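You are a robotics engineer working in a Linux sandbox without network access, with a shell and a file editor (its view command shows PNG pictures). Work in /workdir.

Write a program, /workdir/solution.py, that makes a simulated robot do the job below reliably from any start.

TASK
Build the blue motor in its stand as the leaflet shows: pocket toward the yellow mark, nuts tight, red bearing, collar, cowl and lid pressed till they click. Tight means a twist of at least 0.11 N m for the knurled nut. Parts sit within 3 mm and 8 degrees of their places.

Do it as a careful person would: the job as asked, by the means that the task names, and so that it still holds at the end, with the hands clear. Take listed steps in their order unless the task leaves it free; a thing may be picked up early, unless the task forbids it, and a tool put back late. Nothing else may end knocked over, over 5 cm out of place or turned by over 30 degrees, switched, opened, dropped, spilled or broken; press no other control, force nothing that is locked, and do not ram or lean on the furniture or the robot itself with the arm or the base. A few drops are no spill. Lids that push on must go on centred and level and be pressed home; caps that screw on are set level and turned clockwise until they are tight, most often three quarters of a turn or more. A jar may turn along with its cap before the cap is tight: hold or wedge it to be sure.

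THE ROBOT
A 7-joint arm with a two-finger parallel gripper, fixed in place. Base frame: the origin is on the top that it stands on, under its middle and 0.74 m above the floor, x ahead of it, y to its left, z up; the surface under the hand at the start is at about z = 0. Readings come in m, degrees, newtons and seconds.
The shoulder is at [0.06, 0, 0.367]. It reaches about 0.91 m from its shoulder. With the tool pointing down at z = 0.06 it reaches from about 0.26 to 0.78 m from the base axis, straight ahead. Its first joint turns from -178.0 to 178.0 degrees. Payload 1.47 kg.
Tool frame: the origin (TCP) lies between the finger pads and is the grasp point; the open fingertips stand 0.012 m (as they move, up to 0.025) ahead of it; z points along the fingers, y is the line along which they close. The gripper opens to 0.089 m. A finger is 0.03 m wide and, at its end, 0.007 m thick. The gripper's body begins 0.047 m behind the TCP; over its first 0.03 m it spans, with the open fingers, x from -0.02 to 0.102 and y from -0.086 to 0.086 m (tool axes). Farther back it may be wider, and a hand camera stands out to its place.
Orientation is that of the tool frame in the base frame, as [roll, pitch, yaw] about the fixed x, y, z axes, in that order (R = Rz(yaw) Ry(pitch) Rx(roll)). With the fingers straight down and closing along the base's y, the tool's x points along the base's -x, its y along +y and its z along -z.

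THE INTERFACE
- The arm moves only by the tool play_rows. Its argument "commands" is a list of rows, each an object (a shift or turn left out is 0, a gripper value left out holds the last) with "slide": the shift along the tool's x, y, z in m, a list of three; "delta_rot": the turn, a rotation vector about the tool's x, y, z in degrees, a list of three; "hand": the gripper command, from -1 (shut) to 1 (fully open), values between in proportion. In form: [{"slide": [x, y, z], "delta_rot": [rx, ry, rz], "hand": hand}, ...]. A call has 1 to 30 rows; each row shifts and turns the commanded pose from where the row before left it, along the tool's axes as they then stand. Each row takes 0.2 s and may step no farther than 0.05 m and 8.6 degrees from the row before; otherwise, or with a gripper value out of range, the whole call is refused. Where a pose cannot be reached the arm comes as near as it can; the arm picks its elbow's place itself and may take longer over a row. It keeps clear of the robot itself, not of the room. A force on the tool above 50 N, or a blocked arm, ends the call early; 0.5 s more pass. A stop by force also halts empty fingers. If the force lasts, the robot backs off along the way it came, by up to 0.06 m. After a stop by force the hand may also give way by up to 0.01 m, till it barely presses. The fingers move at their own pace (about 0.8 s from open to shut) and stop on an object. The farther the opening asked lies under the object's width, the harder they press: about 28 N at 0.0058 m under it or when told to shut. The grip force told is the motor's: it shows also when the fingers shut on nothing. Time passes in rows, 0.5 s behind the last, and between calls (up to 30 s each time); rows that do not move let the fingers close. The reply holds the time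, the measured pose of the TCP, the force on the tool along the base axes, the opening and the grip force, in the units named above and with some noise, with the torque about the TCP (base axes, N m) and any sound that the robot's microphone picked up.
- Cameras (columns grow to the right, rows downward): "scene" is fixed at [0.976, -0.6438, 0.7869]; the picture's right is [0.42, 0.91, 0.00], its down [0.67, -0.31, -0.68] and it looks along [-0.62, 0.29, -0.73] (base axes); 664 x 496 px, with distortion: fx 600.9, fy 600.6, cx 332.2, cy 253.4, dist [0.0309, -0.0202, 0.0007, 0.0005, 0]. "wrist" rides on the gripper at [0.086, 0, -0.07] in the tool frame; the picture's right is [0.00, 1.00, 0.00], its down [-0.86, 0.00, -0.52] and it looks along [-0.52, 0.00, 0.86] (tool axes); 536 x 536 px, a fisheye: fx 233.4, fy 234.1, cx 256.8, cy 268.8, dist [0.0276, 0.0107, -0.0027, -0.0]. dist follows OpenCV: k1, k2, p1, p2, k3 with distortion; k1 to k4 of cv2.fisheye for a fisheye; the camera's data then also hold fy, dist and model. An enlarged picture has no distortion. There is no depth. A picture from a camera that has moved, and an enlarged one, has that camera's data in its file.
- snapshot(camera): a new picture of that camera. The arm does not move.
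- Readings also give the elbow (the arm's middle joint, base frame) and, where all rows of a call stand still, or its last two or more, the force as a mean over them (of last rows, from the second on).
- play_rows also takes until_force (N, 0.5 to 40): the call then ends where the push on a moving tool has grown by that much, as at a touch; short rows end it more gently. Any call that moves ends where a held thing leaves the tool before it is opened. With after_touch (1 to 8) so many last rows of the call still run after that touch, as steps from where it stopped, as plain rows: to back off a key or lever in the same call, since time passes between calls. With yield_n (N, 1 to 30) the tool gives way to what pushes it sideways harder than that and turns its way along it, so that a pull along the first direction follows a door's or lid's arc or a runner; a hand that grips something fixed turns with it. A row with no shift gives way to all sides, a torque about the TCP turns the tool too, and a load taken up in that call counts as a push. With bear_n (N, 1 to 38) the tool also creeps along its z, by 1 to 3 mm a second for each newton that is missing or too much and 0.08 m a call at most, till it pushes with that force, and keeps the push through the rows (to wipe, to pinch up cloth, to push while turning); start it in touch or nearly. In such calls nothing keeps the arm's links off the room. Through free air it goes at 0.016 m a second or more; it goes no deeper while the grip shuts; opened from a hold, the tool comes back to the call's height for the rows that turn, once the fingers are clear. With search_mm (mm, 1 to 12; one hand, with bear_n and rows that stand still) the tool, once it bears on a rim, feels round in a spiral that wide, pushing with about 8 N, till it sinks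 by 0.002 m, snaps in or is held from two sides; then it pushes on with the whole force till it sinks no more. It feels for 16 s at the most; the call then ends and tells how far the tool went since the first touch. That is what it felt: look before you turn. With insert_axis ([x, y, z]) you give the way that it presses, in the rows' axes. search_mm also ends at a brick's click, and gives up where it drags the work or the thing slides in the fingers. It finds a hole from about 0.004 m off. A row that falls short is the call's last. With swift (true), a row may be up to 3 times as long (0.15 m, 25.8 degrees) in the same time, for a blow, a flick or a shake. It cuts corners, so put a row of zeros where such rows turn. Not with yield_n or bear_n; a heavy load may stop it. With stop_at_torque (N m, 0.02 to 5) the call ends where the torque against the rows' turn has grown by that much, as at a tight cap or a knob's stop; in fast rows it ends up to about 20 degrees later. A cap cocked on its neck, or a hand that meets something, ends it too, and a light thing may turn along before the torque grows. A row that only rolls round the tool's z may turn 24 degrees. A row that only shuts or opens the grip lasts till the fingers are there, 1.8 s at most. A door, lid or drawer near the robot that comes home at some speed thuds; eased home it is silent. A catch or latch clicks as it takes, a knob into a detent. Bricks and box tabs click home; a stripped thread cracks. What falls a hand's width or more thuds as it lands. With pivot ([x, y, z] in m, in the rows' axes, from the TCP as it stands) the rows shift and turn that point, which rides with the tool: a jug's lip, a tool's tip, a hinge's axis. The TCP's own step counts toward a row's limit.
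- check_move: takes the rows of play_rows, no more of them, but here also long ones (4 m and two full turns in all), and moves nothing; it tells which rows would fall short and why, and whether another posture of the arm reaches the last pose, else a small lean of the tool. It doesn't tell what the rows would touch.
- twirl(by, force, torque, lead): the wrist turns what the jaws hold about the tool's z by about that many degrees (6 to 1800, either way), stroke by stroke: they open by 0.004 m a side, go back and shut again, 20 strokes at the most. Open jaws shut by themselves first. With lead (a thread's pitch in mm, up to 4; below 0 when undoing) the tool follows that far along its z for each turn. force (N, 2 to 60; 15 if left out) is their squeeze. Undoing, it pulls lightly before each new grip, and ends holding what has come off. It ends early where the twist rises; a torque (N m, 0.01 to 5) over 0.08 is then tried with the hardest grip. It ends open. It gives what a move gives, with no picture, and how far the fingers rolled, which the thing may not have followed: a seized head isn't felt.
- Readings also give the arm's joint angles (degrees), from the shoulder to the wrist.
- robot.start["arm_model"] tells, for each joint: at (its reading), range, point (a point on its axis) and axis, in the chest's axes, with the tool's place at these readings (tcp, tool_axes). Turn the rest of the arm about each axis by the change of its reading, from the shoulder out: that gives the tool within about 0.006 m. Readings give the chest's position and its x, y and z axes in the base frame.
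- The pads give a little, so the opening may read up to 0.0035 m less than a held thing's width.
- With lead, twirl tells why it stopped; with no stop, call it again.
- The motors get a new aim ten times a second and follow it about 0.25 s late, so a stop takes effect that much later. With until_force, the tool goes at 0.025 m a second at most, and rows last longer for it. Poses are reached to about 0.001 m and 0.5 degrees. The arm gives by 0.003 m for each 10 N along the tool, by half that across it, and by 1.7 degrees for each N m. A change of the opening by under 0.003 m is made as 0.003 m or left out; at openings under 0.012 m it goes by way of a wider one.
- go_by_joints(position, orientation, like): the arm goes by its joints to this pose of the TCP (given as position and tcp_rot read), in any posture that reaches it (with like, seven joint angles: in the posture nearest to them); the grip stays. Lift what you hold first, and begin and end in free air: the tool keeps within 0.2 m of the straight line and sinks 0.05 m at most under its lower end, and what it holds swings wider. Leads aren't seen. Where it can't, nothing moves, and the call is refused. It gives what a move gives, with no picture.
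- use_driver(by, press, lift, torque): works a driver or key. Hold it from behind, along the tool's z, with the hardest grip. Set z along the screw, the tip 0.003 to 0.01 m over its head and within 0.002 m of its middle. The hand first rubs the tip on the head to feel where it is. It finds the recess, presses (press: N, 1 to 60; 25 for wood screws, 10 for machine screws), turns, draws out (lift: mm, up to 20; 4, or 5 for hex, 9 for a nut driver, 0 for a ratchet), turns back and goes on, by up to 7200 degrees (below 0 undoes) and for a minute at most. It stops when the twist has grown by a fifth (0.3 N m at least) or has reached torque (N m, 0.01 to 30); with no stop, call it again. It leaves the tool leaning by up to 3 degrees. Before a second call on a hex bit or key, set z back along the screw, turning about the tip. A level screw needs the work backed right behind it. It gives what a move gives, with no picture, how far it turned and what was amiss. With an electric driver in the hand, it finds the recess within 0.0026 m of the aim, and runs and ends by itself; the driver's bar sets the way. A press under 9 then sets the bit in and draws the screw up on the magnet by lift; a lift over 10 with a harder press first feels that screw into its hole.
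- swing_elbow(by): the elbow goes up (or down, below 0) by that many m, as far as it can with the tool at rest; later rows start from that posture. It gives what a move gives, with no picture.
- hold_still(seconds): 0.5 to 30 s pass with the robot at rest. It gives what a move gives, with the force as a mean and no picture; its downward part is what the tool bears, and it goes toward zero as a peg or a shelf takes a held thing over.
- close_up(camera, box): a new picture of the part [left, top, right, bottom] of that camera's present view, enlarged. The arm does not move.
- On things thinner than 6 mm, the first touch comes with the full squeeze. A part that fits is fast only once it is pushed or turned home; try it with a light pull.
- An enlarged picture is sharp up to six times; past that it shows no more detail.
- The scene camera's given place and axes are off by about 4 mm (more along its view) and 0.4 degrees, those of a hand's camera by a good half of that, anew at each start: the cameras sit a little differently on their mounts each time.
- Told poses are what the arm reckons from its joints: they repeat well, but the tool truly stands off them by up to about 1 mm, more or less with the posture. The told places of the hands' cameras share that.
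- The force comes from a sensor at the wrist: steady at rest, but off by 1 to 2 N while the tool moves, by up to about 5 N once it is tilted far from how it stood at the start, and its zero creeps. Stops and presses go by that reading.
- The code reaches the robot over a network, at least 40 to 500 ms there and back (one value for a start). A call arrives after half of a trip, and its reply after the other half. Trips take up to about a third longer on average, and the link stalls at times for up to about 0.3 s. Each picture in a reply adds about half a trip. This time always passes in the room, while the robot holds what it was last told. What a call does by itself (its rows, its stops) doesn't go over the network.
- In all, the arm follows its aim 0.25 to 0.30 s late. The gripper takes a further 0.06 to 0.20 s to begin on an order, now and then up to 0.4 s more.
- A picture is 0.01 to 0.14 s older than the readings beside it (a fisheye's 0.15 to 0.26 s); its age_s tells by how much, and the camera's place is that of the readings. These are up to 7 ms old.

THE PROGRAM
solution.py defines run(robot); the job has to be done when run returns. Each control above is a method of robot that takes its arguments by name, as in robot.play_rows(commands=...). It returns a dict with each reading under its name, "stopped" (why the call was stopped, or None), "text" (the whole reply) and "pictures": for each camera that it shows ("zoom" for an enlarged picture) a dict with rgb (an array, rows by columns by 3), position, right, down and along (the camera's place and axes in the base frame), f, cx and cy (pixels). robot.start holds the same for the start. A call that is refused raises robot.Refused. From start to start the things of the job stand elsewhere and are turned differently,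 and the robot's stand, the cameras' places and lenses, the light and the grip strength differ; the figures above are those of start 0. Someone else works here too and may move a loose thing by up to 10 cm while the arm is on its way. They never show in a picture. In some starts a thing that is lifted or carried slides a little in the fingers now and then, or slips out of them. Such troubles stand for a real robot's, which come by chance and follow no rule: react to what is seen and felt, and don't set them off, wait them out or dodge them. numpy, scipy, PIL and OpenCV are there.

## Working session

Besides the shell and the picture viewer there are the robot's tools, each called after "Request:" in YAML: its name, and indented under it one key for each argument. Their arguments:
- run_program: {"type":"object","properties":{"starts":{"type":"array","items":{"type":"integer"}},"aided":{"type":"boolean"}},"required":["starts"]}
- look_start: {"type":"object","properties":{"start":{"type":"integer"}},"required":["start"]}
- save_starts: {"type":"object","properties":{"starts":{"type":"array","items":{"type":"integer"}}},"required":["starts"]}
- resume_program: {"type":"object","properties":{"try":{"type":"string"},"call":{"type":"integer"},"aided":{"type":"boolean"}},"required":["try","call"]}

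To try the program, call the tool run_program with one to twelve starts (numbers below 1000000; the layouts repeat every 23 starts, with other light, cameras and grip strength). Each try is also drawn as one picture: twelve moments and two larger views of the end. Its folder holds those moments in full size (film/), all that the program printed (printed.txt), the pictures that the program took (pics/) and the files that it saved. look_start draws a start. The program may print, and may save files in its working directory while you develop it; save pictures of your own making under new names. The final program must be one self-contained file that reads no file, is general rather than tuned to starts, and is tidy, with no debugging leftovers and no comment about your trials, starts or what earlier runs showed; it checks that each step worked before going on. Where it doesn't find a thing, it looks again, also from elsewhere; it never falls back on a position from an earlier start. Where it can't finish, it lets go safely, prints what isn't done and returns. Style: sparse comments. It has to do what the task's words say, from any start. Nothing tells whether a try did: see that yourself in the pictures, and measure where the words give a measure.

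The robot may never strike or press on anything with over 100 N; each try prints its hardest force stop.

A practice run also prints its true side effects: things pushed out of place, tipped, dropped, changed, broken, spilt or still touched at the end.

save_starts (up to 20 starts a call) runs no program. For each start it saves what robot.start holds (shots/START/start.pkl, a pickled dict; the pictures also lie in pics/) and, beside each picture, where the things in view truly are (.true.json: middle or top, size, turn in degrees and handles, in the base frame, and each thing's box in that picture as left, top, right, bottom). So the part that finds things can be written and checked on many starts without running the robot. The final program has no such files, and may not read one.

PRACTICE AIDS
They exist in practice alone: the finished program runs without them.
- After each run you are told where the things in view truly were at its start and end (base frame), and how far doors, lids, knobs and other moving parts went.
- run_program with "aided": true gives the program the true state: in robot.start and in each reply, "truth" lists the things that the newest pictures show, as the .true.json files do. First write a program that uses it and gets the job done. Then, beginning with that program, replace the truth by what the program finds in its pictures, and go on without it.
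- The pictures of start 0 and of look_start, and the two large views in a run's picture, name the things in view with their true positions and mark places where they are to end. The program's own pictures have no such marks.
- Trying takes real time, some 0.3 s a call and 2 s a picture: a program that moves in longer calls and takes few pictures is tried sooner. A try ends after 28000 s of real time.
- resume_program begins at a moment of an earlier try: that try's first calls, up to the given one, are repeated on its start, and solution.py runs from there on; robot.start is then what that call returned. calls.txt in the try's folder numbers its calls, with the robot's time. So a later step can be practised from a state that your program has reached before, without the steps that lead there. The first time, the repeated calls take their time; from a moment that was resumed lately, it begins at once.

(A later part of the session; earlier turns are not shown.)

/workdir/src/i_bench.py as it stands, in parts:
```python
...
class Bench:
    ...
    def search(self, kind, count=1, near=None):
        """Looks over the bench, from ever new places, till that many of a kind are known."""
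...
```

```bash
cd /workdir && cat src/g_grasp.py src/h_find.py src/f_eye.py
```

```text
TRAVEL = 0.19
MAX_ROLL = 125
LEAFLET_SLOPE, LEAFLET_HALF = 1.54, 0.212


@cache
def hand_points(width, opening):
    """Points of the hand in the tool frame, with the room that the fingers sweep as they shut."""
    tip, inner, outer = tip_reach(width) / MM, width / 2 / MM, opening / 2 / MM
    boxes = [(-15.5, 15.5, inner, outer + 7, tip - 12, tip, 3.5),
             (-15.5, 15.5, inner, outer + 7, tip - 42, tip - 12, 7),
             (-8, 8, outer, outer + 13, tip - 40, tip - 9, 6), (-15, 15, outer, outer + 19, tip - 55, tip - 38, 8),
             (-10, 10, outer, outer + 33, -45, -30, 8), (-10, 10, 0, min(outer + 54, 89), -85, -42, 10),
             (-24, 34, 0, 54, -70, -45, 8), (-39, 39, 0, 54, -140, -70, 18), (-60, -33, 0, 19, -122, -83, 10),
             (34, 76, 0, 25, -80, -57, 12), (74, 114, 0, 18, -104, -66, 10)]
    half = np.array([point for *box, step in boxes for point in product(
        *(np.linspace(a, b, int((b - a) / step) + 2) for a, b in zip(box[::2], box[1::2])))])
    return np.vstack([half, half * [1, -1, 1]]) * MM


def wrist(pose):
    """The end of the tool's axis and the sixth joint, which sits beside it on the shoulder's side."""
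    z = pose.axes[:, 2]
    end = pose.p - WRIST * z
    out = toward(azimuth(pose.p)) if apart(end, SHOULDER) < 0.4 else end - SHOULDER
    out = out - (out @ z) * z
    return end, end - 0.076 * out / np.linalg.norm(out)


def stretch(pose):
    return np.linalg.norm(wrist(pose)[1] - SHOULDER)


def reachable(pose, nearest=0.14):
    joint = wrist(pose)[1]
    return abs(pose.roll) <= MAX_ROLL and stretch(pose) < 0.637 and apart(joint, SHOULDER) > nearest \
        and (joint - SHOULDER) @ toward(azimuth(pose.p)) > 0.1


def solid_distance(solids, points):
    reach = np.hypot(solids[:, 3], solids[:, 4]) + solids[:, 5] + 0.08
    low, high = solids[:, :2] - reach[:, None], solids[:, :2] + reach[:, None]
    s = solids[((high > points[:, :2].min(0)) & (low < points[:, :2].max(0))).all(1)]
    dx, dy = points[:, None, 0] - s[:, 0], points[:, None, 1] - s[:, 1]
    cos, sin = np.cos(np.radians(s[:, 2])), np.sin(np.radians(s[:, 2]))
    x, y = np.abs(dx * cos + dy * sin) - s[:, 3], np.abs(dy * cos - dx * sin) - s[:, 4]
    aside = np.hypot(np.maximum(x, 0), np.maximum(y, 0)) - s[:, 5]
    return np.hypot(np.maximum(aside, 0), np.maximum(points[:, None, 2] - s[:, 6], 0)).min(1, initial=0.08)


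@dataclass
class Room:
    """What stands on the bench: upright solids, and the leaflet, which rises behind its foot."""
    solids: np.ndarray
    leaflet: np.ndarray
    leaflet_yaw: float

    def plus(self, parts):
        return Room(np.vstack([self.solids, *(part.solids for part in parts)]), self.leaflet, self.leaflet_yaw)

    def distance(self, points):
        x, y, z = ((points - self.leaflet) @ turn("z", self.leaflet_yaw)).T
        leaflet = np.maximum((z - LEAFLET_SLOPE * y) / np.hypot(1, LEAFLET_SLOPE), np.abs(x) - LEAFLET_HALF - 0.005)
        return np.minimum(solid_distance(self.solids, points), leaflet)

    def ground(self, p):
        """The place under p on the bench top or the stand's plate."""
        return at_height(p, PLATE if self.distance(at_height(p, MM)[None])[0] <= 0 else 0.0)

    def clearance(self, pose, width, opening, load=np.zeros((0, 3))):
        hand = np.vstack([hand_points(width, opening), load]) @ pose.axes.T + pose.p
        if hand[:, 2].min() < 0:
            return 0.0
        end, joint = wrist(pose)
        links = np.vstack([np.linspace(pose.p - 0.16 * pose.axes[:, 2], end, 5),
                           np.linspace(joint, 0.6 * joint + 0.4 * SHOULDER, 8)])
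        links = links[links[:, 2] < 0.22]
        return min(self.distance(hand).min(), self.distance(links).min() - 0.055 if len(links) else 1.0)


@dataclass
class Grasp:
    pose: Pose
    width: float
    opening: float
    cost: float

    def following(self, part, moved):
        """The pose of this grasp on a part once that has moved."""
        spin = moved.yaw - part.yaw
        return Pose(moved.p + turn("z", spin) @ (self.pose.p - part.p), self.pose.heading + spin, self.pose.tilt)


def grasp_pose(p, width, tips, heading, tilt, offset):
    """The pose that has the axis at p cross the pads offset from their middle, 4 mm behind their ends."""
    axes = Pose(p, heading, tilt).axes
    tip = tip_reach(width)
    crossing = axes @ [offset, 0, tip - 4 * MM]
    lowest = min((axes @ [x, 0, tip])[2] for x in (-15.5 * MM, 15.5 * MM))
    return Pose(at_height(p - crossing, p[2] + tips - lowest), heading, tilt)


def lying_choices(part, plain):
    """The fingers shut across a fallen part. Plain is a slant from which the hand can give it a quarter turn."""
    kind, az = part.kind, azimuth(part.p)
    slants = [(0, 0, 60), (1.5, 0, 52), (3, 0, 45), (3, 180, -30)] if plain else \
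        [(abs(tilt) / 10, spin, tilt) for spin in (0, 180) for tilt in (-30, -15, 0, 15, 30, 45, 60)]
    yaws, choices = [part.yaw] if kind.period else az + np.arange(-180, 180, 30), []
    for yaw, (cost, spin, tilt), gap in product(yaws, slants, (0.013, 0.007)):
        heading, slant = yaw + spin, np.radians(tilt)
        room = max(MM, kind.height / 2 - kind.tips - 4 * MM * np.cos(slant))
        offset = -np.sign(tilt) * np.clip(15.5 * MM - room / max(abs(np.sin(slant)), 0.1), 0, 11 * MM)
        cost += abs(wrap(heading - az)) / 60 + (gap < 0.01)
        choices.append((cost, kind.tips, heading, tilt, offset, kind.width + gap))
    return sorted(choices)


def grasp_choices(part, plain):
    """Costs and figures of the ways to grip a part. A plain grasp is upright and centred, fit for assembly."""
    kind, az = part.kind, azimuth(part.p)
    if kind.upright:
        return lying_choices(part, plain)
    if kind.period and (plain or kind is not STATOR):
        headings = [part.yaw + kind.across + k * kind.period for k in range(int(360 / kind.period))]
    else:
        headings = [az + k for k in range(-120, 121, 10)]
    holds = [(0, kind.tips, heading, kind.width) for heading in headings]
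    leans = [(0, 0.0)]
    if not plain:
        low = kind.height < 0.02
        if kind is SHIELD:
            holds += [(abs(skew) / 4, kind.tips, heading + skew, kind.width + abs(skew) * 0.75 * MM)
                      for heading in headings for skew in (-20, -10, 10, 20)]
        elif low:
            holds = [(cost, tips, heading, kind.width)
                     for cost, tips in ((0, MM), (2, kind.height - 5 * MM)) for heading in headings]
        if low and kind.width < 0.035:
            leans += [(0, offset * MM) for offset in (-12, -9, -5, 5, 9, 12)]
        leans += [(tilt, -np.sign(tilt) * min(abs(tilt) / 2, 11 if low else 5) * MM)
                  for tilt in (-30, -22, -15, -8, 10, 20, 30, 38, 45, 52, 60)]
    return sorted((cost + abs(wrap(heading - az)) / 60 + abs(tilt) / 10 + abs(offset) / 0.004 + (gap < 0.01),
                   tips, heading, tilt, offset, min(span + gap, JAW_SPAN))
                  for cost, tips, heading, span in holds for tilt, offset in leans for gap in (0.013, 0.007)
                  if not (tilt and cost == 2))


def plan_grasp(part, room, plain, suits=lambda heading: True, margin=1.5 * MM):
    """The cheapest grasp, or None. Tight room costs more, as do a folded arm and a grasp like one that has missed."""
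    best, width = Grasp(None, 0, 0, np.inf), part.kind.width
    for cost, tips, heading, tilt, offset, opening in grasp_choices(part, plain):
        if cost > best.cost:
            break
        pose = grasp_pose(part.p, width, tips, heading, tilt, offset)
        if suits(heading) and reachable(pose) and reachable(pose.shifted(0.16 * UP)):
            clearance = room.clearance(pose, width, opening)
            cost += max(0.0, 8 * MM - clearance) / MM + 4 * ramp(apart(wrist(pose)[1], SHOULDER), 0.19, 0.14)
            cost += sum(price for miss, price in part.misses
                        if abs(wrap(miss.heading - heading)) < 15 and abs(miss.tilt - tilt) < 5)
            if clearance >= margin and cost < min(best.cost, 50):
                best = Grasp(pose, width, opening, cost)
    return best if best.pose else None
# What each part looks like from above: colour, height, inner and outer radius (mm), and whether the colour is there.
LOOKS = {
    DRIVE: [("white", 12, 16, 25, 1), ("white", 9, 28, 31, 1), ("white", 4, 0, 6, 0), ("white", 9, 48, 54, 0)],
    RED_BEARING: [("red", 8, 7.8, 10, 1), ("red", 8, 0, 5, 0), ("red", 8, 12.5, 16, 0)],
    STATOR: [("orange", 44, 20, 24, 1), ("blue", 50, 28.5, 31, 1), ("orange", 44, 0, 12, 0)],
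    ROTOR: [("white", 78, 5, 14, 1), ("white", 78, 17, 21, 0), ("bench", 50, 0, 15, 0)],
    SPACER: [("brass", 7, 5, 6.8, 1), ("brass", 7, 0, 2.5, 0), ("brass", 7, 3, 3.8, 0), ("brass", 7, 9, 12, 0)],
    GREEN_BEARING: [("green", 7, 6.8, 8.1, 1), ("green", 7, 0, 4, 0), ("green", 7, 10, 14, 0),
                    ("white", 7, 9.4, 10.4, 1)],
    SHIELD: [("white", 13, 7, 31, 1), ("white", 17, 0, 4, 0), ("white", 17, 5.5, 7, 1), ("white", 11, 48, 54, 0)],
    NUT: [("brass", 14, 4.5, 6.8, 1), ("brass", 14, 3.3, 4.2, 1), ("brass", 14, 0, 2, 0), ("brass", 14, 9, 12, 0)],
    FAN: [("white", 8, 5, 15, 1), ("white", 2, 17, 21, 1), ("white", 12, 0, 2.5, 0), ("white", 2, 26, 30, 0)],
    COLLAR: [("amber", 8, 4.2, 6.8, 1), ("brass", 8, 0, 2, 0), ("orange", 8, 10, 13, 0)],
    COWL: [("blue", 36, 0, 6, 1), ("blue", 36, 24.5, 27, 1), ("blue", 4, 25, 28, 1), ("blue", 20, 42, 48, 0)],
    CAPACITOR: [("brass", 44, 0, 2.5, 1), ("brass", 44, 3, 9.5, 1), ("yellow", 41, 9, 10.5, 1), ("bench", 4, 8, 12, 0),
                ("yellow", 24, 30, 36, 0)],
    LID: [("grey", 18, 0, 12.5, 1), ("grey", 18, 18, 22, 0)],
    LYING_ROTOR: [("bench", 16, 0, 15, 0), ("bench", 16, 25, 32, 1), ("blue", 16, 0, 15, 0), ("wood", 16, 0, 15, 0)],
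    LYING_NUT: [("golden", 8, 0, 2.5, 1), ("golden", 8, 2.5, 6, 1), ("golden", 8, 13, 16, 0)],
    LYING_SPACER: [("golden", 8, 0, 3, 1), ("golden", 8, 10, 13, 0)],
    LYING_COLLAR: [("amber", 8, 0, 3, 1), ("amber", 8, 10, 13, 0)],
    LYING_CAPACITOR: [("golden", 12, 0, 9, 1), ("bench", 12, 0, 9, 0), ("golden", 12, 27, 32, 0)],
    REST: [("wood", 48, 10, 28, 1), ("bench", 8, 0, 38, 0), ("wood", 8, 60, 68, 0)],
}


def colours(rgb):
    """How much each pixel is of each colour. Glare bleaches brass and shifts orange toward yellow."""
    hue, saturation, value = np.moveaxis(cv2.cvtColor(rgb, cv2.COLOR_RGB2HSV), -1, 0)

    def tint(middle, spread):
        return ramp(np.abs(wrap(hue - middle)), spread + 5, spread)

    reddish = ramp(hue + 20 * np.minimum(saturation, 0.65), 53, 50) * tint(30, 16)
    bench = tint(144, 35) * ramp(saturation, 0.06, 0.11) * ramp(saturation, 0.42, 0.34)
    yellow = tint(52, 18) * ramp(value, 130, 160) * (1 - 0.55 * reddish)
    orange = reddish * ramp(saturation, 0.2, 0.3) * ramp(value, 70, 110)
    white = ramp(saturation, 0.22, 0.14) * ramp(value, 135, 160) * (1 - bench)
    return {"red": tint(0, 12) * ramp(saturation, 0.15, 0.3),
            "orange": orange,
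            "amber": np.maximum(orange, 0.35 * yellow * ramp(saturation, 0.2, 0.3)),
            "golden": np.maximum(tint(48, 16) * ramp(saturation, 0.2, 0.3), 0.7 * white),
            "brass": np.maximum(yellow, white),
            "yellow": yellow * ramp(saturation, 0.1, 0.2),
            "wood": tint(33, 10) * ramp(saturation, 0.2, 0.3) * ramp(value, 70, 100),
            "green": tint(142, 14) * ramp(saturation, 0.2, 0.3) * ramp(value, 125, 150),
            "blue": tint(214, 12) * ramp(saturation, 0.22, 0.34),
            "grey": ramp(saturation, 0.12, 0.07) * ramp(value, 175, 155) * ramp(value, 45, 60),
            "white": white, "bench": bench}


def likeness(view, grid, kinds):
    """For each kind, how well its look fits at each cell of the grid."""
    shares = colours(view.rgb)
    pixels = cache(lambda z: np.clip(view.project(grid.points(z * MM)), -9, 1e4).astype(np.float32))
    plan = cache(lambda colour, z: cv2.remap(shares[colour].astype(np.float32), pixels(z), None, cv2.INTER_LINEAR))
    scores = {}
    for kind in kinds:
        scores[kind] = view.holds(pixels(LOOKS[kind][0][1]), 8).astype(np.float32)
        for colour, z, inner, outer, there in LOOKS[kind]:
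            share = grid.ring_mean(plan(colour, z), inner * MM, outer * MM)
            scores[kind] *= share if there else 1 - share
    return scores


def sight(view, kind, p, dropped):
    """The part of this kind that fits best near p; sure is the quality of the fit."""
    if kind.upright:
        rough = best_place(view, Part(kind, p), 0.006, 1.5 * MM, np.arange(0, 360, 5))
        turned = (best_place(view, replace(rough, yaw=rough.yaw + a), 3 * MM, 0.75 * MM, range(-4, 5))
                  for a in range(0, 360, 90))
        return max((fit_place([view], part) for part in turned), key=lambda part: part.sure)
    turns = np.arange(0, 360 if kind is STATOR else 90, 3)
    rough = best_place(view, Part(kind, p), 0.003 + 0.1 * (kind.radius + kind.height), 1.5 * MM, turns[::3])
    flat = fit_place([view], best_place(view, rough, 1.5 * MM, 0.75 * MM, turns - turns[-1] / 2))
    return fit_leaning(view, flat) if dropped and flat.sure < 0.7 and kind is not ROTOR else flat


def in_line(view, part, room):
    """Whether the line of sight to a part meets something in the room, before or behind it."""
    ray = part.p + LOOKS[part.kind][0][1] * MM * UP - view.origin
    line = view.origin + ray * (part.p[2] + np.arange(1, 150, 2)[:, None] * MM - view.origin[2]) / ray[2]
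    return room.distance(line).min() <= 0


def spot_parts(view, grid, kinds, fixed, built, fallen):
    """The parts that stand in this view. A weak match in line with a better one, or with the motor, doesn't count."""
    found = []
    for kind, score in likeness(view, grid, kinds).items():
        count = 10 if kind is NUT or kind.upright else 4
        for like, xy in grid.peaks(score, 0.12, max(0.012, 0.7 * kind.radius), count):
            if fixed.distance(fixed.ground(xy)[None] + MM * UP)[0] > 0:
                part = sight(view, kind, fixed.ground(xy), kind in fallen and like > 0.25)
                sure = part.sure * np.sqrt(like) * (0.8 if part.lean else 1)
                found.append(replace(part, sure=sure, dropped=kind.family in fallen))
    kept = []
    for part in sorted(found, key=lambda part: -part.sure):
        room = fixed.plus(built + kept)
        foot = part.p + MM * UP + circle(0.0 if part.dropped else 0.3 * part.kind.width / MM, 0, ANY, count=8)[:, :3]
        if part.sure > 0.3 and room.distance(foot).min() > 0 and (part.sure > 0.5 or not in_line(view, part, room)):
            kept.append(part)
    return kept


def find_leaflet(view, stand, yaw):
    """The middle of the leaflet's foot, its turn, and how much of the foot shows."""
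    def foot(yaw):
        grid = Grid(middle, 0.32, 0.07, 2 * MM, yaw)
        shares = colours(view.plan(grid, 0.0))
        step = np.roll(shares["white"], -1, 0) * np.roll(shares["bench"], 2, 0) * np.roll(shares["bench"], 5, 0)
        score = cv2.blur(np.float32(step), (round(2 * LEAFLET_HALF / grid.cell), 1), borderType=cv2.BORDER_CONSTANT)
        return *grid.peaks(score, -1, 0.1, 1)[0], yaw

    middle = stand + 0.23 * toward(yaw + 90)
    share, xy, yaw = max((foot(a) for a in yaw + np.arange(-14, 14.1, 0.5)), key=lambda fit: fit[0])
    return at_height(xy, 0), yaw, share
class Eye:
    """The wrist camera. Its told pose is off by mount, which rides with the hand, and by bias, which does not."""

    def __init__(self, arm):
        self.arm = arm
        self.lens = arm.robot.start["pictures"]["wrist"]
        self.place = arm.axes.T @ (self.lens["position"] - arm.p)
        self.axes = arm.axes.T @ camera_axes(self.lens)
        self.gain = colour_gain(self.lens["rgb"])
        self.mount, self.bias = np.zeros((2, 2, 3))

    def view(self, picture):
        return View(picture, self.gain, self.mount @ self.arm.axes.T - self.bias)

    def wide(self):
        return self.view(self.arm.robot.snapshot(camera="wrist")["pictures"]["wrist"])

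    def off_hand(self):
        """The shift and the turn from where the hand carries the camera to its told pose."""
        arm, picture = self.arm, self.wide().picture
        twist = Rotation.from_matrix(camera_axes(picture) @ (arm.axes @ self.axes).T)
        return np.array([picture["position"] - arm.p - arm.axes @ self.place, twist.as_rotvec()])

    def local(self, points):
        return ((points - self.arm.p) @ self.arm.axes - self.place) @ self.axes

    def enlarged(self, middle, half):
        u, v = np.clip(middle, half, self.lens["rgb"].shape[0] - 1 - half)
        reply = self.arm.robot.close_up(camera="wrist", box=[u - half, v - half, u + half, v + half])
        return self.view(reply["pictures"]["zoom"])

    def look(self, edges, spare):
        """An enlarged picture of these edges and what lies within spare of them."""
        q = self.local(edges[:, :3])
        uv = project(self.lens, q)
        half = np.ptp(uv, axis=0).max() / 2 + self.lens["f"] * spare / np.linalg.norm(q, axis=1).mean()
        return self.enlarged((uv.min(0) + uv.max(0)) / 2, np.clip(half, 45, 130))

    def sweep(self, middle, half_x, half_y, yaw):
        """A sharp picture of this part of the bench, put together from enlargements."""
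        uv = project(self.lens, self.local(Grid(middle, half_x, half_y, 0.01, yaw).points(0.01))).reshape(-1, 2)
        low, high = uv.min(0), uv.max(0)
        counts = np.ceil((high - low) / 125).astype(int)
        half = max(45, ((high - low) / counts).max() / 2 + 3)
        tiles = [low + (np.array(k) + 0.5) * (high - low) / counts for k in np.ndindex(*counts)]
        tiles = [tile for tile in tiles if (np.abs(uv - tile) < half).all(1).sum() > 12]
        views = sorted((self.enlarged(tile, half) for tile in tiles), key=lambda view: view.picture["f"])
        return stitched([self.wide(), *views], Grid(middle, half_x + 0.06, half_y + 0.06, 0.5 * MM, yaw))

    def above(self, point, heading, z):
        """The pose that has the camera straight over point."""
        return Pose(at_height(point - self.place[0] * toward(heading), z), heading)


def stand_candidates(view, grid):
    r, g, b = np.moveaxis(view.plan(grid, 0.04) + 1, -1, 0)
    wood = (r > 1.13 * g) & (r < 1.7 * g) & (g > 1.2 * b) & (g < 2.1 * b) & (r > 90)
    hole, block, beyond = (grid.ring_mean(wood, *radii) for radii in ((0, 0.008), (0.015, 0.038), (0.062, 0.075)))
    return grid.peaks(block - beyond - 0.5 * hole, 0.2, 0.07, 3)


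def mark_yaw(view, middle):
    """The turn of the stand, whose -y side bears the yellow mark, and how much of the mark shows."""
    def yellow(yaw):
        r, g, b = np.moveaxis(view.plan(Grid(middle - 0.055 * toward(yaw + 90), 0.025, 0.008, MM, yaw), 0.004), -1, 0)
        return ((g > 0.8 * r) & (g > 1.7 * b) & (r > 130)).mean()

    share, yaw = max((yellow(yaw), yaw) for yaw in range(-180, 180, 2))
    return yaw, share


def calibrate(shots, stand):
    """The stand's place and the camera's mount and bias, from views of it with the hand's axes and Eye.off_hand."""
    views, hands, offs = zip(*shots)
    terms = np.vstack([np.hstack([hand, np.eye(3)[:, :2]]) for hand in hands])
    bias = np.linalg.lstsq(terms, np.hstack(offs).T, rcond=None)[0][3:].T @ np.eye(2, 3)
    seen = [fit_place([view], best_place(view, stand, 12 * MM, MM, (-3, 0, 3))) for view in views]
    spots = [view.project(part.edges[::5, :3]) for view, part in zip(views, seen)]

    def scene(x):
        for view, hand in zip(views, hands):
            view.correct(x[3:].reshape(2, 3) * MM @ hand.T - bias)
        edges = Part(STAND, at_height(x * MM, 0), x[2]).edges
        return [(view, edges) for view in views]

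    def misses(x):
        return np.ravel([view.project(edges[::5, :3]) - uv for (view, edges), uv in zip(scene(x), spots)])

    start = np.r_[stand.p[:2] / MM, stand.yaw, np.zeros(6)]
    rough = least_squares(lambda x: np.r_[misses(x), 6 * x[3:]], start, loss="soft_l1", f_scale=3).x
    x, quality = fit_edges(scene, rough, (2.5, 1.5, 0.8, 0.5))
    return Part(STAND, at_height(x * MM, 0), x[2], quality), x[3:].reshape(2, 3) * MM, bias
```

```bash
cd /workdir && sed -n 108,142p src/i_bench.py; cat src/c_edges.py; cat trace.py stress.py mk.sh lg.sh ed.py
```

```text
        z = [max(lowest(pose), arm.p[2]) for pose in out] + [max(lowest(pose), goal.p[2]) for pose in on]
        z = np.minimum(np.maximum.accumulate(z), np.maximum.accumulate(z[::-1])[::-1]) + slack
        way = out + on
        steps = [pose.at(max(z[k:k + 2])) for k in range(len(way) - 1) for pose in way[k:k + 2]]
        self.go(*steps, goal.shifted(slack * UP), step=0.017)

    def align(self, goal):
        """Takes out what a long move has left over."""
        for _ in range(3):
            if np.linalg.norm(self.arm.p - goal.p) > 0.6 * MM or abs(wrap(self.arm.pose.heading - goal.heading)) > 0.6:
                self.go(goal)

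    def find_stand(self):
        arm, eye = self.arm, self.eye
        grid = Grid([0.45, 0], 0.5, 0.75, 2 * MM)
        found = [c for picture in arm.robot.start["pictures"].values()
                 for c in stand_candidates(View(picture, colour_gain(picture["rgb"])), grid)]
        guesses = [xy for _, xy in sorted(found, key=lambda c: -c[0]) if 0.25 < apart(xy, SHOULDER) < 0.7]
        for guess in guesses + [SHOULDER + 0.42 * toward(a) for a in (0, -35, 35)]:
            az = azimuth(guess)
            top = eye.above(at_height(SHOULDER + max(apart(guess, SHOULDER), 0.38) * toward(az), 0), az, 0.36)
            arm.move(arm.pose.at(0.4))
            arm.go_by_joints(top.at(0.4))
            self.go(top)
            arm.rest()
            eye.gain = colour_gain(eye.wide().picture["rgb"])
            view = eye.look(at_height(guess, 0.04)[None], 0.19)
            for _, xy in stand_candidates(view, Grid(guess, 0.15, 0.15, MM)):
                yaw, share = mark_yaw(view, at_height(xy, 0))
                if share > 0.25 and self.measure_stand(at_height(xy, 0), yaw):
                    return
        raise Trouble("the stand was not found")

    def measure_stand(self, middle, yaw):
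        arm, eye, az = self.arm, self.eye, azimuth(middle)
# How the colour inside an edge differs from that outside; ANY takes each kind of change.
ANY = (0.0, 0.0, 0.0)
LIGHT, DARK = (0.58, 0.58, 0.58), (-0.58, -0.58, -0.58)
RED, GREEN, BLUE = (0.82, -0.41, -0.41), (-0.82, 0.41, -0.41), (-0.71, 0.0, 0.71)
YELLOW, BRASS, WARM = (0.6, 0.45, -0.66), (0.75, 0.6, -0.2), (0.9, 0.3, -0.3)
NOT_GREEN = (1.6, -1.5, 0.0)


def less(tone):
    return tuple(-c for c in tone)


def circle(r, z, tone, x=0.0, y=0.0, count=60):
    """Edges are rows of place, outward direction and tone."""
    out = np.array([toward(a) for a in np.linspace(0, 360, count, endpoint=False)])
    return np.hstack([(r * out + [x, y, z]) * MM, out, np.tile(tone, (len(out), 1))])


def side(x, y0, y1, z, tone, turns=(0, 90, 180, 270)):
    y = np.linspace(y0, y1, int(abs(y1 - y0) / 2) + 2)
    return np.array([[*turn("z", a) @ [x * MM, v * MM, z * MM], *toward(a), *tone] for a in turns for v in y])


def corners(offset):
    return [(offset, offset), (-offset, offset), (-offset, -offset), (offset, -offset)]


def placed(edges, p, axes):
    return np.hstack([edges[:, :3] @ axes.T + p, edges[:, 3:6] @ axes.T, edges[:, 6:]])


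def contrast(change, tone):
    signed = (change * tone).sum(-1)
    return np.where(np.any(tone != 0, -1), signed, np.linalg.norm(change, axis=-1))


def edge_strength(view, edges, gap=0.5 * MM):
    inner, outer = (view.project(edges[..., :3] + s * gap * edges[..., 3:6]) for s in (-1, 1))
    change = contrast(view.sample(inner) - view.sample(outer), edges[..., 6:])
    return (np.tanh(change / 30) * view.holds(inner)).mean(-1)


def find_edges(view, edges, reach):
    """For each edge point: the picture's edge next to it, its normal per mm, and whether there is one."""
    p, out = edges[:, :3], edges[:, 3:6]
    uv = view.project(p)
    along = view.project(p + MM * np.cross(UP, out)) - uv
    along /= np.linalg.norm(along, axis=1, keepdims=True)
    normal = along[:, ::-1] * [1, -1]
    per_mm = ((view.project(p + MM * out) - uv) * normal).sum(1, keepdims=True)
    normal *= np.sign(per_mm)
    per_mm = np.abs(per_mm)
    half = max(2.5, reach / MM * np.median(per_mm))
    s = np.arange(-int(2 * half) - 6, int(2 * half) + 7) / 2
    lines = uv[:, None] + s[:, None] * normal[:, None]
    profile = sum(view.sample(lines + k * along[:, None]) for k in (-2, 0, 2)) / 3
    profile = cv2.GaussianBlur(profile, (7, 1), 1.5)
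    change = contrast(profile[:, :-4] - profile[:, 4:], edges[:, None, 6:])
    s = s[2:-2]
    crest = (change[:, 1:-1] >= change[:, :-2]) & (change[:, 1:-1] > change[:, 2:]) & (np.abs(s[1:-1]) <= half)
    merit = crest * np.sqrt(np.maximum(change[:, 1:-1], 0)) * np.exp(-0.5 * (s[1:-1] / half) ** 2)
    i, rows = merit.argmax(1) + 1, np.arange(len(p))
    a, b, c = change[rows, i - 1], change[rows, i], change[rows, i + 1]
    offset = s[i] + 0.25 * (a - c) / np.minimum(a - 2 * b + c, -1e-6)
    good = (merit.max(1) > 0) & (b > 5) & view.holds(uv, half + 3)
    return uv + offset[:, None] * normal, normal / per_mm, good


def fit_edges(scene, start, reaches=(1.5, 0.8, 0.5), prior=None):
    """Moves the numbers that scene() turns into (view, edges) pairs till the edges lie on the pictures'.

    Gives the numbers and the share of edge points that were found in place.
    """
    x = np.array(start, float)
    for reach in reaches:
        found = [find_edges(view, edges, reach * MM) for view, edges in scene(x)]

        def misses(x):
            return np.concatenate([(((view.project(edges[:, :3]) - uv) * normal).sum(1))[good]
                                   for (view, edges), (uv, normal, good) in zip(scene(x), found)])

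        if len(misses(x)) < 8:
            return x, 0.0
        held = (lambda x: (x - start) * prior) if prior is not None else (lambda x: [])
        x = least_squares(lambda x: np.r_[misses(x), held(x)], x, loss="cauchy", f_scale=0.2 * reach,
                          x_scale="jac", max_nfev=15).x
    return x, float((np.abs(misses(x)) < 0.35).sum() / sum(len(good) for _, _, good in found))


# ---- development tracing (not part of the final program)
import pickle,time,traceback
np.set_printoptions(precision=1,suppress=True,linewidth=200)
TR={'drive end shield':DRIVE,'blue motor stator':STATOR,'cage rotor':ROTOR,'bearing spacer':SPACER,'green sealed bearing':GREEN_BEARING,'fan end shield':SHIELD,'cooling fan':FAN,'little yellow capacitor':CAPACITOR,'red sealed bearing':RED_BEARING,'knurled nut':NUT,'fan collar':COLLAR,'blue fan cowl':COWL,'pocket lid':LID}
LOG=open('log.txt','w',buffering=1)
def log(*a): print(f'[{PX.n}]',*a,file=LOG)
class Proxy:
    def __init__(s,r): s.r=r; s.n=0; s.start=r.start; s.Refused=r.Refused; s.last=r.start; s.truth=[]
    def __getattr__(s,k):
        f=getattr(s.r,k)
        def g(**a):
            s.n+=1; s.last=r=f(**a)
            if r.get('truth') and k in('close_up','snapshot'): s.truth=r['truth']
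            if k in('twirl',) or (r.get('stopped') or 'heard' in r['text'] or 'short' in r['text'] or 'out of reach' in r['text']): log('   *',k,{x:y for x,y in a.items() if x!='commands'},extra(r))
            return r
        return g
def extra(r):
    return ' | '.join(l for l in r['text'].split('\n') if not l.startswith(('time','position','tcp_rot','ft_force','moment','grip_','joint','elbow','chest','truth')))[:300]
def rel(p): return (np.array(p)-JOB.stand)@turn('z',JOB.yaw)*1000 if hasattr(JOB,'stand') else np.array(p)*1000
def tru(kind,p):
    T=[t for t in PX.truth if TR.get(t['name']) in (kind,kind.upright or kind)]
    if not T: return ''
    t=min(T,key=lambda t:apart(t['centre'],p)); return f"TRUE {rel(t['centre'])} z{t['foot_top_z']} tilt{t['tilt']} yaw{t['yaw']}"
def hook(cls,name,after):
    f=getattr(cls,name)
    def g(s,*a,**k):
        r=f(s,*a,**k); after(s,r,*a,**k); return r
    setattr(cls,name,g)
def where(): return ('foot',rel(JOB.foot)) if JOB.held else ('tips',rel(JOB.arm.tips))
hook(Bench,'survey',lambda s,r:log('survey',s.stand*1000,'%.1f'%s.yaw,'mount',s.eye.mount.ravel()*1000,s.eye.bias.ravel()*1000,'gain',s.eye.gain.round(2).tolist(),' '.join('%s:%.2f'%(p.kind.name[:5],p.sure) for p in s.loose)) or pickle.dump((s.stand,s.yaw,(s.eye.mount,s.eye.bias),s.eye.gain,s.fixed.leaflet,s.fixed.leaflet_yaw),open('cal.pkl','wb')))
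hook(Bench,'sweep',lambda s,r,m,*a:log('sweep',rel(m)))
hook(Bench,'measure',lambda s,r,p:log('measure' if r else 'measure MISS',p.kind.name+(' UPTURNED' if p.kind is UPTURNED_NUT else ' LYING %.0f'%p.yaw*bool(p.kind.upright))+(' LEAN %.0f'%np.hypot(*p.lean) if p.lean else ''),rel(p.p),'%.2f'%p.sure,tru(p.kind,p.p),'extra:',[(x.kind.name[:5],round(float(x.sure),2),rel(x.p).round()[:2].tolist()) for x in s.loose if x.sure and s.wanted(x.kind) and x not in s.known(x.kind)]))
hook(Bench,'lift',lambda s,r,p,g,v:log('lift' if r else 'lift FAIL',p.kind.name,rel(p.p),'cost %.1f tilt %d'%(g.cost,g.pose.tilt),'roll %.0f w %.1f'%(g.pose.roll,s.arm.opening*1000),s.held and s.held.foot*1000,'' if r else str(p.misses[-1][1])+tru(p.kind,p.p)))
hook(Bench,'set_down',lambda s,r,*a,**k:log('set_down',rel(s.loose[-1].p)))
hook(Arm,'bear',lambda s,r,f,t,**k:log('  bear',f,*k,*where(),'w %.1f'%(s.opening*1000),r.get('mean force','')))
hook(Arm,'twirl',lambda s,r,**k:log('  screw',rel(s.tips),r.get('fingers rolled'),r['stopped']))
hook(Job,'in_hand',lambda s,r:log('  in hand',s.held.kind.name[:5],'d',r[0]*1000,'q %.2f'%r[1],rel(s.foot),'w %.1f'%(s.arm.opening*1000),tru(s.held.kind,s.foot)))
hook(Job,'locate',lambda s,r,k,p,b:log('  locate',k.name,rel(r[0].p),'yaw %.1f q %.2f'%(wrap(r[0].yaw-s.yaw),r[0].sure),tru(k,p)))
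hook(Job,'finish',lambda s,r,k:log('DONE' if k in s.built else 'NOT THERE',k.kind.name,'t %.0f'%s.arm.reply['time'],'shaft',rel(s.shaft) if hasattr(s,'shaft') else ''))
_so=Bench.start_over
def so(s,t):
    if t is None: return
    k=s.held and s.held.kind; p=s.held and s.foot
    log('TROUBLE',repr(t),k and k.name,s.held and rel(p)); _so(s,t); log('after',k and tru(k,p))
Bench.start_over=so
_init=Job.__init__
def init(s,robot):
    global JOB
    JOB=s; _init(s,robot)
Job.__init__=init
_run=run
def run(robot):
    global PX
    PX=Proxy(robot); t=time.time(); c=time.process_time()
    try: _run(PX)
    except Exception: traceback.print_exc(file=LOG); print(traceback.format_exc()[-400:])
    print('built',len(JOB.built),'calls',PX.n,'real %.0f cpu %.0f'%(time.time()-t,time.process_time()-c))
_build=Job.build
def build(s):
    try: _build(s)
    except Exception: traceback.print_exc(file=LOG); raise
Job.build=build
hook(Bench,'detour',lambda s,r,g,room:log('  via',rel(s.arm.p)[:2],rel(r.p)[:2],rel(g.p)[:2]))
JL=open('joints.txt','w',buffering=1)
_note=Arm.note
def note(s,r,**k):
    p=np.array(r['position']); P=Pose.of(p,Rotation.from_euler("xyz",r["tcp_rot"],degrees=True).as_matrix()); az=azimuth(p)
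    print(PX.n,'r %.2f az %.0f z %.2f roll %.0f tilt %.0f'%(apart(p,SHOULDER),az,p[2],P.roll,P.tilt),np.round(r['joint angles']).astype(int).tolist(),'out %.2f'%np.cross(toward(az),np.array(r['elbow'])-SHOULDER)[2],'wall %.3f'%(rel(np.array(r['elbow']))[1]/1000 if 'JOB' in globals() and hasattr(JOB,'stand') else 0),file=JL)
    return _note(s,r,**k)
Arm.note=note
hook(Arm,'go_by_joints',lambda s,r,g:log('go_by_joints',np.round(s.reply['joint angles'])))

RNG=None; ARMED=False
_carry=Bench.carry
def carry(s,*a,**k):
    global RNG,ARMED
    RNG=RNG or np.random.default_rng(int(s.stand[0]*1e7))
    ARMED=RNG.random()<0.12
    try: _carry(s,*a,**k)
    finally: ARMED=False
Bench.carry=carry
_follow=Arm.follow
def follow(s,poses,**o):
    if not ARMED: return _follow(s,poses,**o)
    h=JOB.held; ok=[k for k,p in enumerate(poses) if 2<k<len(poses)-4 and apart(p.p+p.axes@h.foot,JOB.stand)>0.062+0.5*h.kind.radius]
    if not ok: return _follow(s,poses,**o)
    k=RNG.choice(ok); cut=max(0,k-6)
    if cut: _follow(s,poses[:cut])
    n=len(s.rows(poses[cut:k])); rows=s.rows(poses[cut:k+3]); rows[n-1]['hand']=float(min(1,2*(s.opening+0.008)/JAW_SPAN-1))
    s.holding=0; s.note(s.robot.play_rows(commands=rows),lost_aim=True); s.rest(1.0)
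    s.move(s.pose.shifted(0.09*UP)); s.grip(0)
    raise Slipped('test')
Arm.follow=follow
_insert=Job.insert
def insert(s,place,heading,seat):
    if RNG.random()<0.2:
        a=s.arm; z=RNG.uniform(seat.entry*MM+0.003,s.foot[2])
        s.align(s.holding_at(at_height(place,s.foot[2]),heading))
        a.move(s.holding_at(at_height(place,z),heading),step=0.005,until_force=8)
        log('TROUBLE test drop at seat',s.held.kind.name,'%.0f mm over entry'%(z*1000-seat.entry))
        h=a.holding; a.holding=0; a.grip(min(a.opening+0.006,JAW_SPAN)); a.rest(0.5); a.grip(0)
        raise Slipped('test')
    return _insert(s,place,heading,seat)
Job.insert=insert
#!/bin/bash
cd /workdir
python3 - "$@" <<'P'
import glob,sys
s='\n\n'.join(open(f).read() for f in sorted(glob.glob('src/[a-y]_*.py')))
for f in sys.argv[1:]: s+=open(f).read()
open('solution.py','w').write(s); compile(s,'s','exec')
P
#!/bin/bash
# lg.sh run start [pattern]
grep -E "${3:-.}" runs/$(printf %03d $1)_start$2/log.txt | grep -v "swing_elbow\|twirl\|changed by as much" | sed 's/; the commanded.*//; s/ extra: \[\]//; s/  */ /g' | cut -c1-${W:-170}
def sub(f,a,b):
    f='/workdir/'+f if '.' in f else [x for x in __import__('glob').glob(f'/workdir/src/{f}_*.py')][0]
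    s=open(f).read(); assert s.count(a)==1,(f,a,s.count(a)); open(f,'w').write(s.replace(a,b))
def between(f,a,b,new):
    f='/workdir/'+f if '.' in f else [x for x in __import__('glob').glob(f'/workdir/src/{f}_*.py')][0]
    s=open(f).read(); assert s.count(a)==1,(f,a,s.count(a)); i=s.index(a); j=s.index(b,i) if b else len(s); open(f,'w').write(s[:i]+new+s[j:])
```

```bash
cd /workdir && ls runs | tail -14; awk '{print}' runs/052_start516/joints.txt | python3 -c "
import sys,re
last=None
for l in sys.stdin:
    j=eval(re.search(r'\[.*\]',l)[0]); f=abs(j[4])>70
    if f!=last: print(l.strip()); last=f
"; W=150 ./lg.sh 52 516 "TROUBLE|reach|FAIL|go_by|Trouble" | head -30; grep -n "range" -r runs/052_start516/printed.txt | head -2; cat jt.py
```

```text
051_start519
051_start521
052_start515
052_start516
052_start517
052_start518
052_start520
052_start522
052_start523
052_start524
052_start529
052_start532
052_start534
052_start544
0 r 0.38 az -98 z 0.30 roll -81 tilt 0 [-105, -16, 6, 138, 2, 57, 80] out 0.01 wall 0.000
485 r 0.32 az -50 z 0.10 roll 30 tilt 20 [-9, 8, -33, 158, 103, 12, -123] out 0.03 wall 0.042
506 r 0.34 az -66 z 0.19 roll 30 tilt 20 [-66, -18, 0, 166, 35, 17, -62] out -0.00 wall 0.032
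518 r 0.33 az -68 z 0.19 roll 51 tilt 49 [-44, -18, -46, 165, 73, 35, -139] out -0.06 wall -0.020
530 r 0.36 az -68 z 0.06 roll 57 tilt 8 [-33, 24, -28, 146, 67, 18, -113] out 0.07 wall 0.027
686 r 0.36 az -73 z 0.19 roll 50 tilt 49 [-36, -15, -57, 161, 78, 34, -140] out -0.06 wall -0.032
695 r 0.38 az -69 z 0.09 roll 54 tilt -30 [5, 57, -64, 126, 36, 57, -69] out 0.24 wall 0.185
746 r 0.35 az -73 z 0.19 roll 30 tilt 35 [-48, -18, -24, 165, 86, 9, -112] out -0.04 wall -0.001
757 r 0.36 az -73 z 0.24 roll 29 tilt 35 [-64, -26, -10, 167, 56, 14, -83] out -0.02 wall 0.037
784 r 0.36 az -72 z 0.05 roll -54 tilt 37 [-19, 43, -16, 145, 83, -27, 13] out 0.18 wall 0.109
[2] go_by_joints [-49. -35. 1. 136. 0. 79. -0.]
[93] lift FAIL lid [-84.1 -62.9 0. ] cost 1.6 tilt 0 roll 20 w 42.4 None 2TRUE [-126.5 -9.5 9. ] z[0.0, 0.018] tilt0 yaw146.0
[194] TROUBLE test drop at seat stator 26 mm over entry
[236] TROUBLE test drop at seat rotor 17 mm over entry
[298] TROUBLE test drop at seat green bearing 4 mm over entry
[462] TROUBLE Slipped('test') knurled nut [-78.5 4.6 243.6]
[563] TROUBLE test drop at seat knurled nut 5 mm over entry
[755] lift FAIL knurled nut [ -70.6 -158.2 0. ] cost 2.2 tilt 52 roll 44 w 28.9 None 2TRUE [ -73.4 -156.8 9. ] z[-0.004, 0.022] tilt57 yaw129.0
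[805] * check_move {} would fall short: row 12, 13, 14, 15, 16 (row 12: joint 6, 7 at its end (1 is at the shoulder); short by 0.006 m and 8.0 degrees
[805] lift FAIL knurled nut [ -87.5 -152.2 0. ] cost 5.4 tilt -30 roll 109 w 23.9 None infTRUE [ -87.5 -152.5 8. ] z[-0.003, 0.019] tilt90 yaw126.0
[833] * check_move {} would fall short: row 12, 13, 14, 15, 16 (row 12: joint 6, 7 at its end (1 is at the shoulder); short by 0.005 m and 8.0 degrees
[833] lift FAIL knurled nut [ -89.7 -150. 0. ] cost 4.8 tilt -30 roll 109 w 23.6 None infTRUE [ -90.3 -149.7 8. ] z[-0.003, 0.019] tilt90 yaw126.0
[852] TROUBLE Slipped('test') knurled nut [ -89.8 -150.5 115.8]
[937] * play_rows {} out of reach, approached as far as the arm can: row 5 (row 5: the arm is stretched; short by 0.006 m and 0.0 degrees)
[937] TROUBLE Blocked('the arm was stopped: out of reach') None None
[938] * play_rows {} out of reach, approached as far as the arm can: row 2 (row 2: the arm is stretched; short by 0.027 m and 1.0 degrees)
[938] TROUBLE Blocked('the arm was stopped: out of reach') None None
[939] * play_rows {} out of reach, approached as far as the arm can: row 2 (row 2: the arm is stretched; short by 0.026 m and 1.0 degrees)
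[939] TROUBLE Blocked('the arm was stopped: out of reach') None None
[940] * play_rows {} out of reach, approached as far as the arm can: row 2 (row 2: the arm is stretched; short by 0.036 m and 1.0 degrees)
[940] TROUBLE Blocked('the arm was stopped: out of reach') None None
[941] * play_rows {} out of reach, approached as far as the arm can: row 2 (row 2: the arm is stretched; short by 0.036 m and 1.0 degrees)
[941] TROUBLE Blocked('the arm was stopped: out of reach') None None
[942] * play_rows {} out of reach, approached as far as the arm can: row 2 (row 2: the arm is stretched; short by 0.036 m and 1.0 degrees)
[942] TROUBLE Blocked('the arm was stopped: out of reach') None None
[943] * play_rows {} out of reach, approached as far as the arm can: row 2 (row 2: the arm is stretched; short by 0.036 m and 1.0 degrees)
<run_path>.Blocked: the arm was stopped: out of reach
[944] * play_rows {} out of reach, approached as far as the arm can: row 2 (row 2: joint 6 at its end (1 is at the shoulder); short by 0.016 m and 1.0
import sys,glob,re,numpy as np
for f in sorted(glob.glob(f'runs/{int(sys.argv[1]):03d}_*/joints.txt')):
    L=[l for l in open(f) if 'wall' in l]
    J=np.array([eval(re.search(r'\[.*\]',l)[0]) for l in L]); out=np.array([float(l.split()[-3]) for l in L]); w=np.array([float(l.split()[-1]) for l in L])
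    log=open(f.replace('joints','log')).read()
    print(f.split('/')[1],'wall %.3f'%w.max(),'out %.2f'%np.abs(out).max(),'j2min',J[:,1].min(),'j3max',np.abs(J[:,2]).max(),'j4max',J[:,3].max(),'swings',log.count('swing_elbow'),'gbj',log.count('go_by_joints'),'trouble',log.count('TROUBLE'),'|',L[w.argmax()].strip()[:70])
```

```bash
cd /workdir && W=190 ./lg.sh 52 518 "lid|TROUBLE|Trouble" | head -30; cat t40.py; cat mkx.py; cat rec.py
```

```text
[64] survey [300.2 477. 0. ] 45.0 mount [-2.2 -1.8 -0.5 -0.1 -2.6 -3.6] [-0.5 0.7 0. -0.9 -0.8 0. ] gain [1.15, 1.16, 1.17] knurl:0.99 knurl:0.97 capac:0.96 knurl:0.89 stato:0.75 lid:0.73 dr
[87] TROUBLE test drop at seat drive end shield 8 mm over entry
[162] TROUBLE test drop at seat stator 5 mm over entry
[199] TROUBLE Slipped('test') rotor [183.4 -2.5 128.8]
[250] TROUBLE Slipped('test') rotor [ 95.6 -25. 223.4]
[280] TROUBLE test drop at seat rotor 68 mm over entry
[370] TROUBLE test drop at seat fan end shield 15 mm over entry
[401] TROUBLE Slipped('a part slipped out of the fingers') knurled nut [ 0. 149.7 154.4]
[733] TROUBLE Slipped('a part slipped out of the fingers') knurled nut [ 80.1 -29.3 152.9]
[917] TROUBLE test drop at seat collar 4 mm over entry
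[1024] TROUBLE test drop at seat capacitor 20 mm over entry
[1038] measure lid [-162.3 14.3 0. ] 1.00 TRUE [-162.1 13.7 9. ] z[0.0, 0.018] tilt0 yaw101.0
[1047] lift lid [-162.3 14.3 0. ] cost 0.0 tilt 0 roll 0 w 29.9 [-0.1 0. 31.5] 
[1049] in hand lid d [-0.7 -0.3 0. ] q 0.97 [-162.4 14.6 0. ] w 29.9 TRUE [-162.1 15.1 9. ] z[0.0, 0.018] tilt0 yaw101.0
[1051] TROUBLE Slipped('a part slipped out of the fingers') lid [ -34.6 -109. 157. ]
[1065] measure MISS lid [-135.2 -179.9 0. ] 0.36 TRUE [-135.3 -180.1 9. ] z[0.0, 0.018] tilt180 yaw-28.0
[1077] measure lid LEAN 29 [-136.4 -181. 0. ] 0.53 TRUE [-135.3 -180.1 9. ] z[0.0, 0.018] tilt180 yaw-28.0
[1089] lift lid [-136.4 -181. 0. ] cost 0.0 tilt 0 roll 0 w 29.9 [-0.4 0. 25.4] 
[1099] measure lid [-148.1 -164.3 0. ] 0.44 TRUE [-148.8 -165.2 9. ] z[0.0, 0.018] tilt180 yaw-25.0
[1108] lift lid [-148.3 -164.7 0. ] cost 0.0 tilt 0 roll 0 w 29.9 [-0.5 0. 31.6] 
[1110] in hand lid d [-0.2 0.1 -0. ] q 0.52 [-148.3 -164.3 0. ] w 29.9 TRUE [-148.8 -163.8 9. ] z[0.0, 0.018] tilt180 yaw-25.0
[1115] in hand lid d [-2.7 0.1 -0. ] q 0.68 [ 1.3 -48.9 157.9] w 29.9 TRUE [ 1.2 -47.9 167. ] z[0.158, 0.176] tilt180 yaw-115.0
[1129] measure lid [ 60.3 -117.5 0. ] 0.51 TRUE [ 61.3 -119.4 9. ] z[0.0, 0.018] tilt180 yaw-123.0
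[1138] lift lid [ 60.4 -117.9 0. ] cost 0.0 tilt 0 roll 0 w 29.6 [-0.1 0. 31.2] 
[1140] in hand lid d [-1.4 0.1 0. ] q 0.72 [ 60.3 -117. -0. ] w 29.6 TRUE [ 60.6 -117.3 9. ] z[0.0, 0.018] tilt180 yaw-123.0
[1144] in hand lid d [-1. -0. 0.] q 0.68 [ 1.6 -48.2 157.8] w 29.6 TRUE [ 1.2 -47.9 166. ] z[0.157, 0.175] tilt180 yaw143.0
[1174] TROUBLE Blocked('the lid does not go into its place') lid [ -0.4 -47.2 100.7]
[1186] measure lid [ 57.6 -119. 0. ] 0.45 TRUE [ 58.4 -120.8 9. ] z[0.0, 0.018] tilt180 yaw134.0
[1197] lift lid [ 57.7 -119.4 0. ] cost 0.0 tilt 0 roll 0 w 29.6 [ 0. -0. 31.2] 
[1199] in hand lid d [-0.7 -0.2 0. ] q 0.71 [ 57.7 -119.6 0. ] w 29.6 TRUE [ 58.4 -119.4 9. ] z[0.0, 0.018] tilt180 yaw134.0
from rec import *
import sys
rows=[]
for f in sorted(glob.glob('runs/04[478]_start*/log.txt')):
    r,s=map(int,re.findall(r'(\d+)_start(\d+)',f)[0])
    L=open(f).read().split('\n')
    for i,l in enumerate(L):
        m=re.match(r'\[(\d+)\] measure knurled nut \[([^\]]*)\] ([\d.]+) TRUE \[([^\]]*)\].*tilt(\d+)',l)
        if m and np.hypot(*(np.array(m[2].split(),float)-np.array(m[4].split(),float))[:2])<3:
            try: v=view(r,s,int(m[1])-2)
            except Exception as e: continue
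            p=world(r,s,m[2].split())
            a=sight(v,NUT,p,False)
            ring=lambda r:np.median(v.sample(v.project(a.lay(circle(r,14,ANY))[:,:3])[None])[0],axis=0)
            prof=[ring(x).sum()/ring(5).sum() for x in (2,2.6,3,3.2,3.4,3.6,3.8,4.2)]
            rows.append((int(m[5]),round(float(edge_strength(v,a.lay(circle(3.8,14,DARK))[None],0.5*MM)[0]),2),np.round(prof,2).tolist(),r,s,int(m[1])))
print(len(rows))
for x in sorted(rows,key=lambda x:-x[1])[:8]: print(x)
print()
for x in sorted(rows,key=lambda x:x[2][4])[:8]: print(x)
"""mkx.py RUN START exp.py : solution = src + trace + restored calibration + experiment(job)"""
import sys,pickle,subprocess,numpy as np
r,s,f=sys.argv[1:4]
stand,yaw,(mount,bias),gain,lp,ly=pickle.load(open(f'runs/{int(r):03d}_start{s}/cal.pkl','rb'))
A=lambda x:'np.array(%r)'%np.array(x).tolist()
open('v/_x.py','w').write(f'''
def restore(robot,built=()):
    job=Job(robot); job.stand,job.yaw={A(stand)},{float(yaw)}; e=job.eye; e.mount,e.bias,e.gain={A(mount)},{A(bias)},{A(gain)}
    job.fixed=Room(np.vstack([ROBOT_SOLIDS,Part(STAND,job.stand,job.yaw).solids]),{A(lp)},{float(ly)})
    job.frame=Part(DRIVE,job.stand,job.yaw); job.shaft=job.stand; job.pocket=job.stand-0.0495*toward(job.yaw+90)
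    for k in built: job.built.append(Part(k,job.place_of(k),job.yaw))
    return job
'''+open(f).read()+'''
def run(robot):
    global PX
    PX=Proxy(robot)
    if 'wrist' not in robot.start.get('pictures',{}): PX.start=dict(robot.start,pictures=robot.snapshot(camera='wrist')['pictures']); PX.n+=1
    try: experiment(PX)
    except Exception: traceback.print_exc(file=LOG); print(traceback.format_exc()[-600:])
''')
subprocess.run(['./mk.sh','trace.py','v/_x.py'])
from dev import *
import pics,re
def cal(r,s):
    stand,yaw,mount,gain,lp,ly=pickle.load(open(f'runs/{r:03d}_start{s}/cal.pkl','rb'))
    return stand,yaw,mount,gain,Room(np.vstack([ROBOT_SOLIDS,Part(STAND,stand,yaw).solids]),lp,ly)
def view(r,s,c):
    stand,yaw,(mount,bias),gain,_=cal(r,s)
    pic=load(pics.zooms(f'runs/{r:03d}_start{s}')[c])
    return View(pic,gain,-bias)
def world(r,s,q):
    stand,yaw=cal(r,s)[:2]; return stand+turn('z',yaw)@(np.array(q,float)*MM)
def wides(run):
    calls=[l.split() for l in open(f'{run}/calls.txt')]; n=[int(c[0]) for c in calls if c[3]=='snapshot']
    fs=sorted(glob.glob(f'{run}/pics/*wrist.png'),key=lambda f:int(re.findall(r'(\d+)_wrist',f)[0]))
    return dict(zip(n[::-1],fs[::-1]))
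CAMAX=np.array([[0,1,0],[-0.857,0,-0.515],[-0.515,0,0.857]]).T
def sweeps(r,s,upto=3):
    run=f'runs/{r:03d}_start{s}'; stand,yaw,(mount,bias),gain,_=cal(r,s); Z=pics.zooms(run); Wd=wides(run)
    for l in [l for l in open(run+'/log.txt') if '] sweep' in l][:upto]:
        m=re.match(r'\[(\d+)\] sweep \[([^\]]*)\]',l); c=int(m[1]); mid=world(r,s,m[2].split())
        w=load(Wd[c]); hand=camera_axes(w)@CAMAX.T; err=mount@hand.T-bias; vs=[]; k=c-1
        while k in Z: vs.append(View(load(Z[k]),gain,err)); k-=1
        hx,hy=(0.16,0.235) if len(vs)>4 else (0.14,0.14)
        yield stitched([View(w,gain,err),*sorted(vs,key=lambda v:v.picture['f'])],Grid(mid,hx+0.06,hy+0.06,0.5*MM,yaw)),Grid(mid,hx+0.04,hy+0.03,MM,yaw)
```

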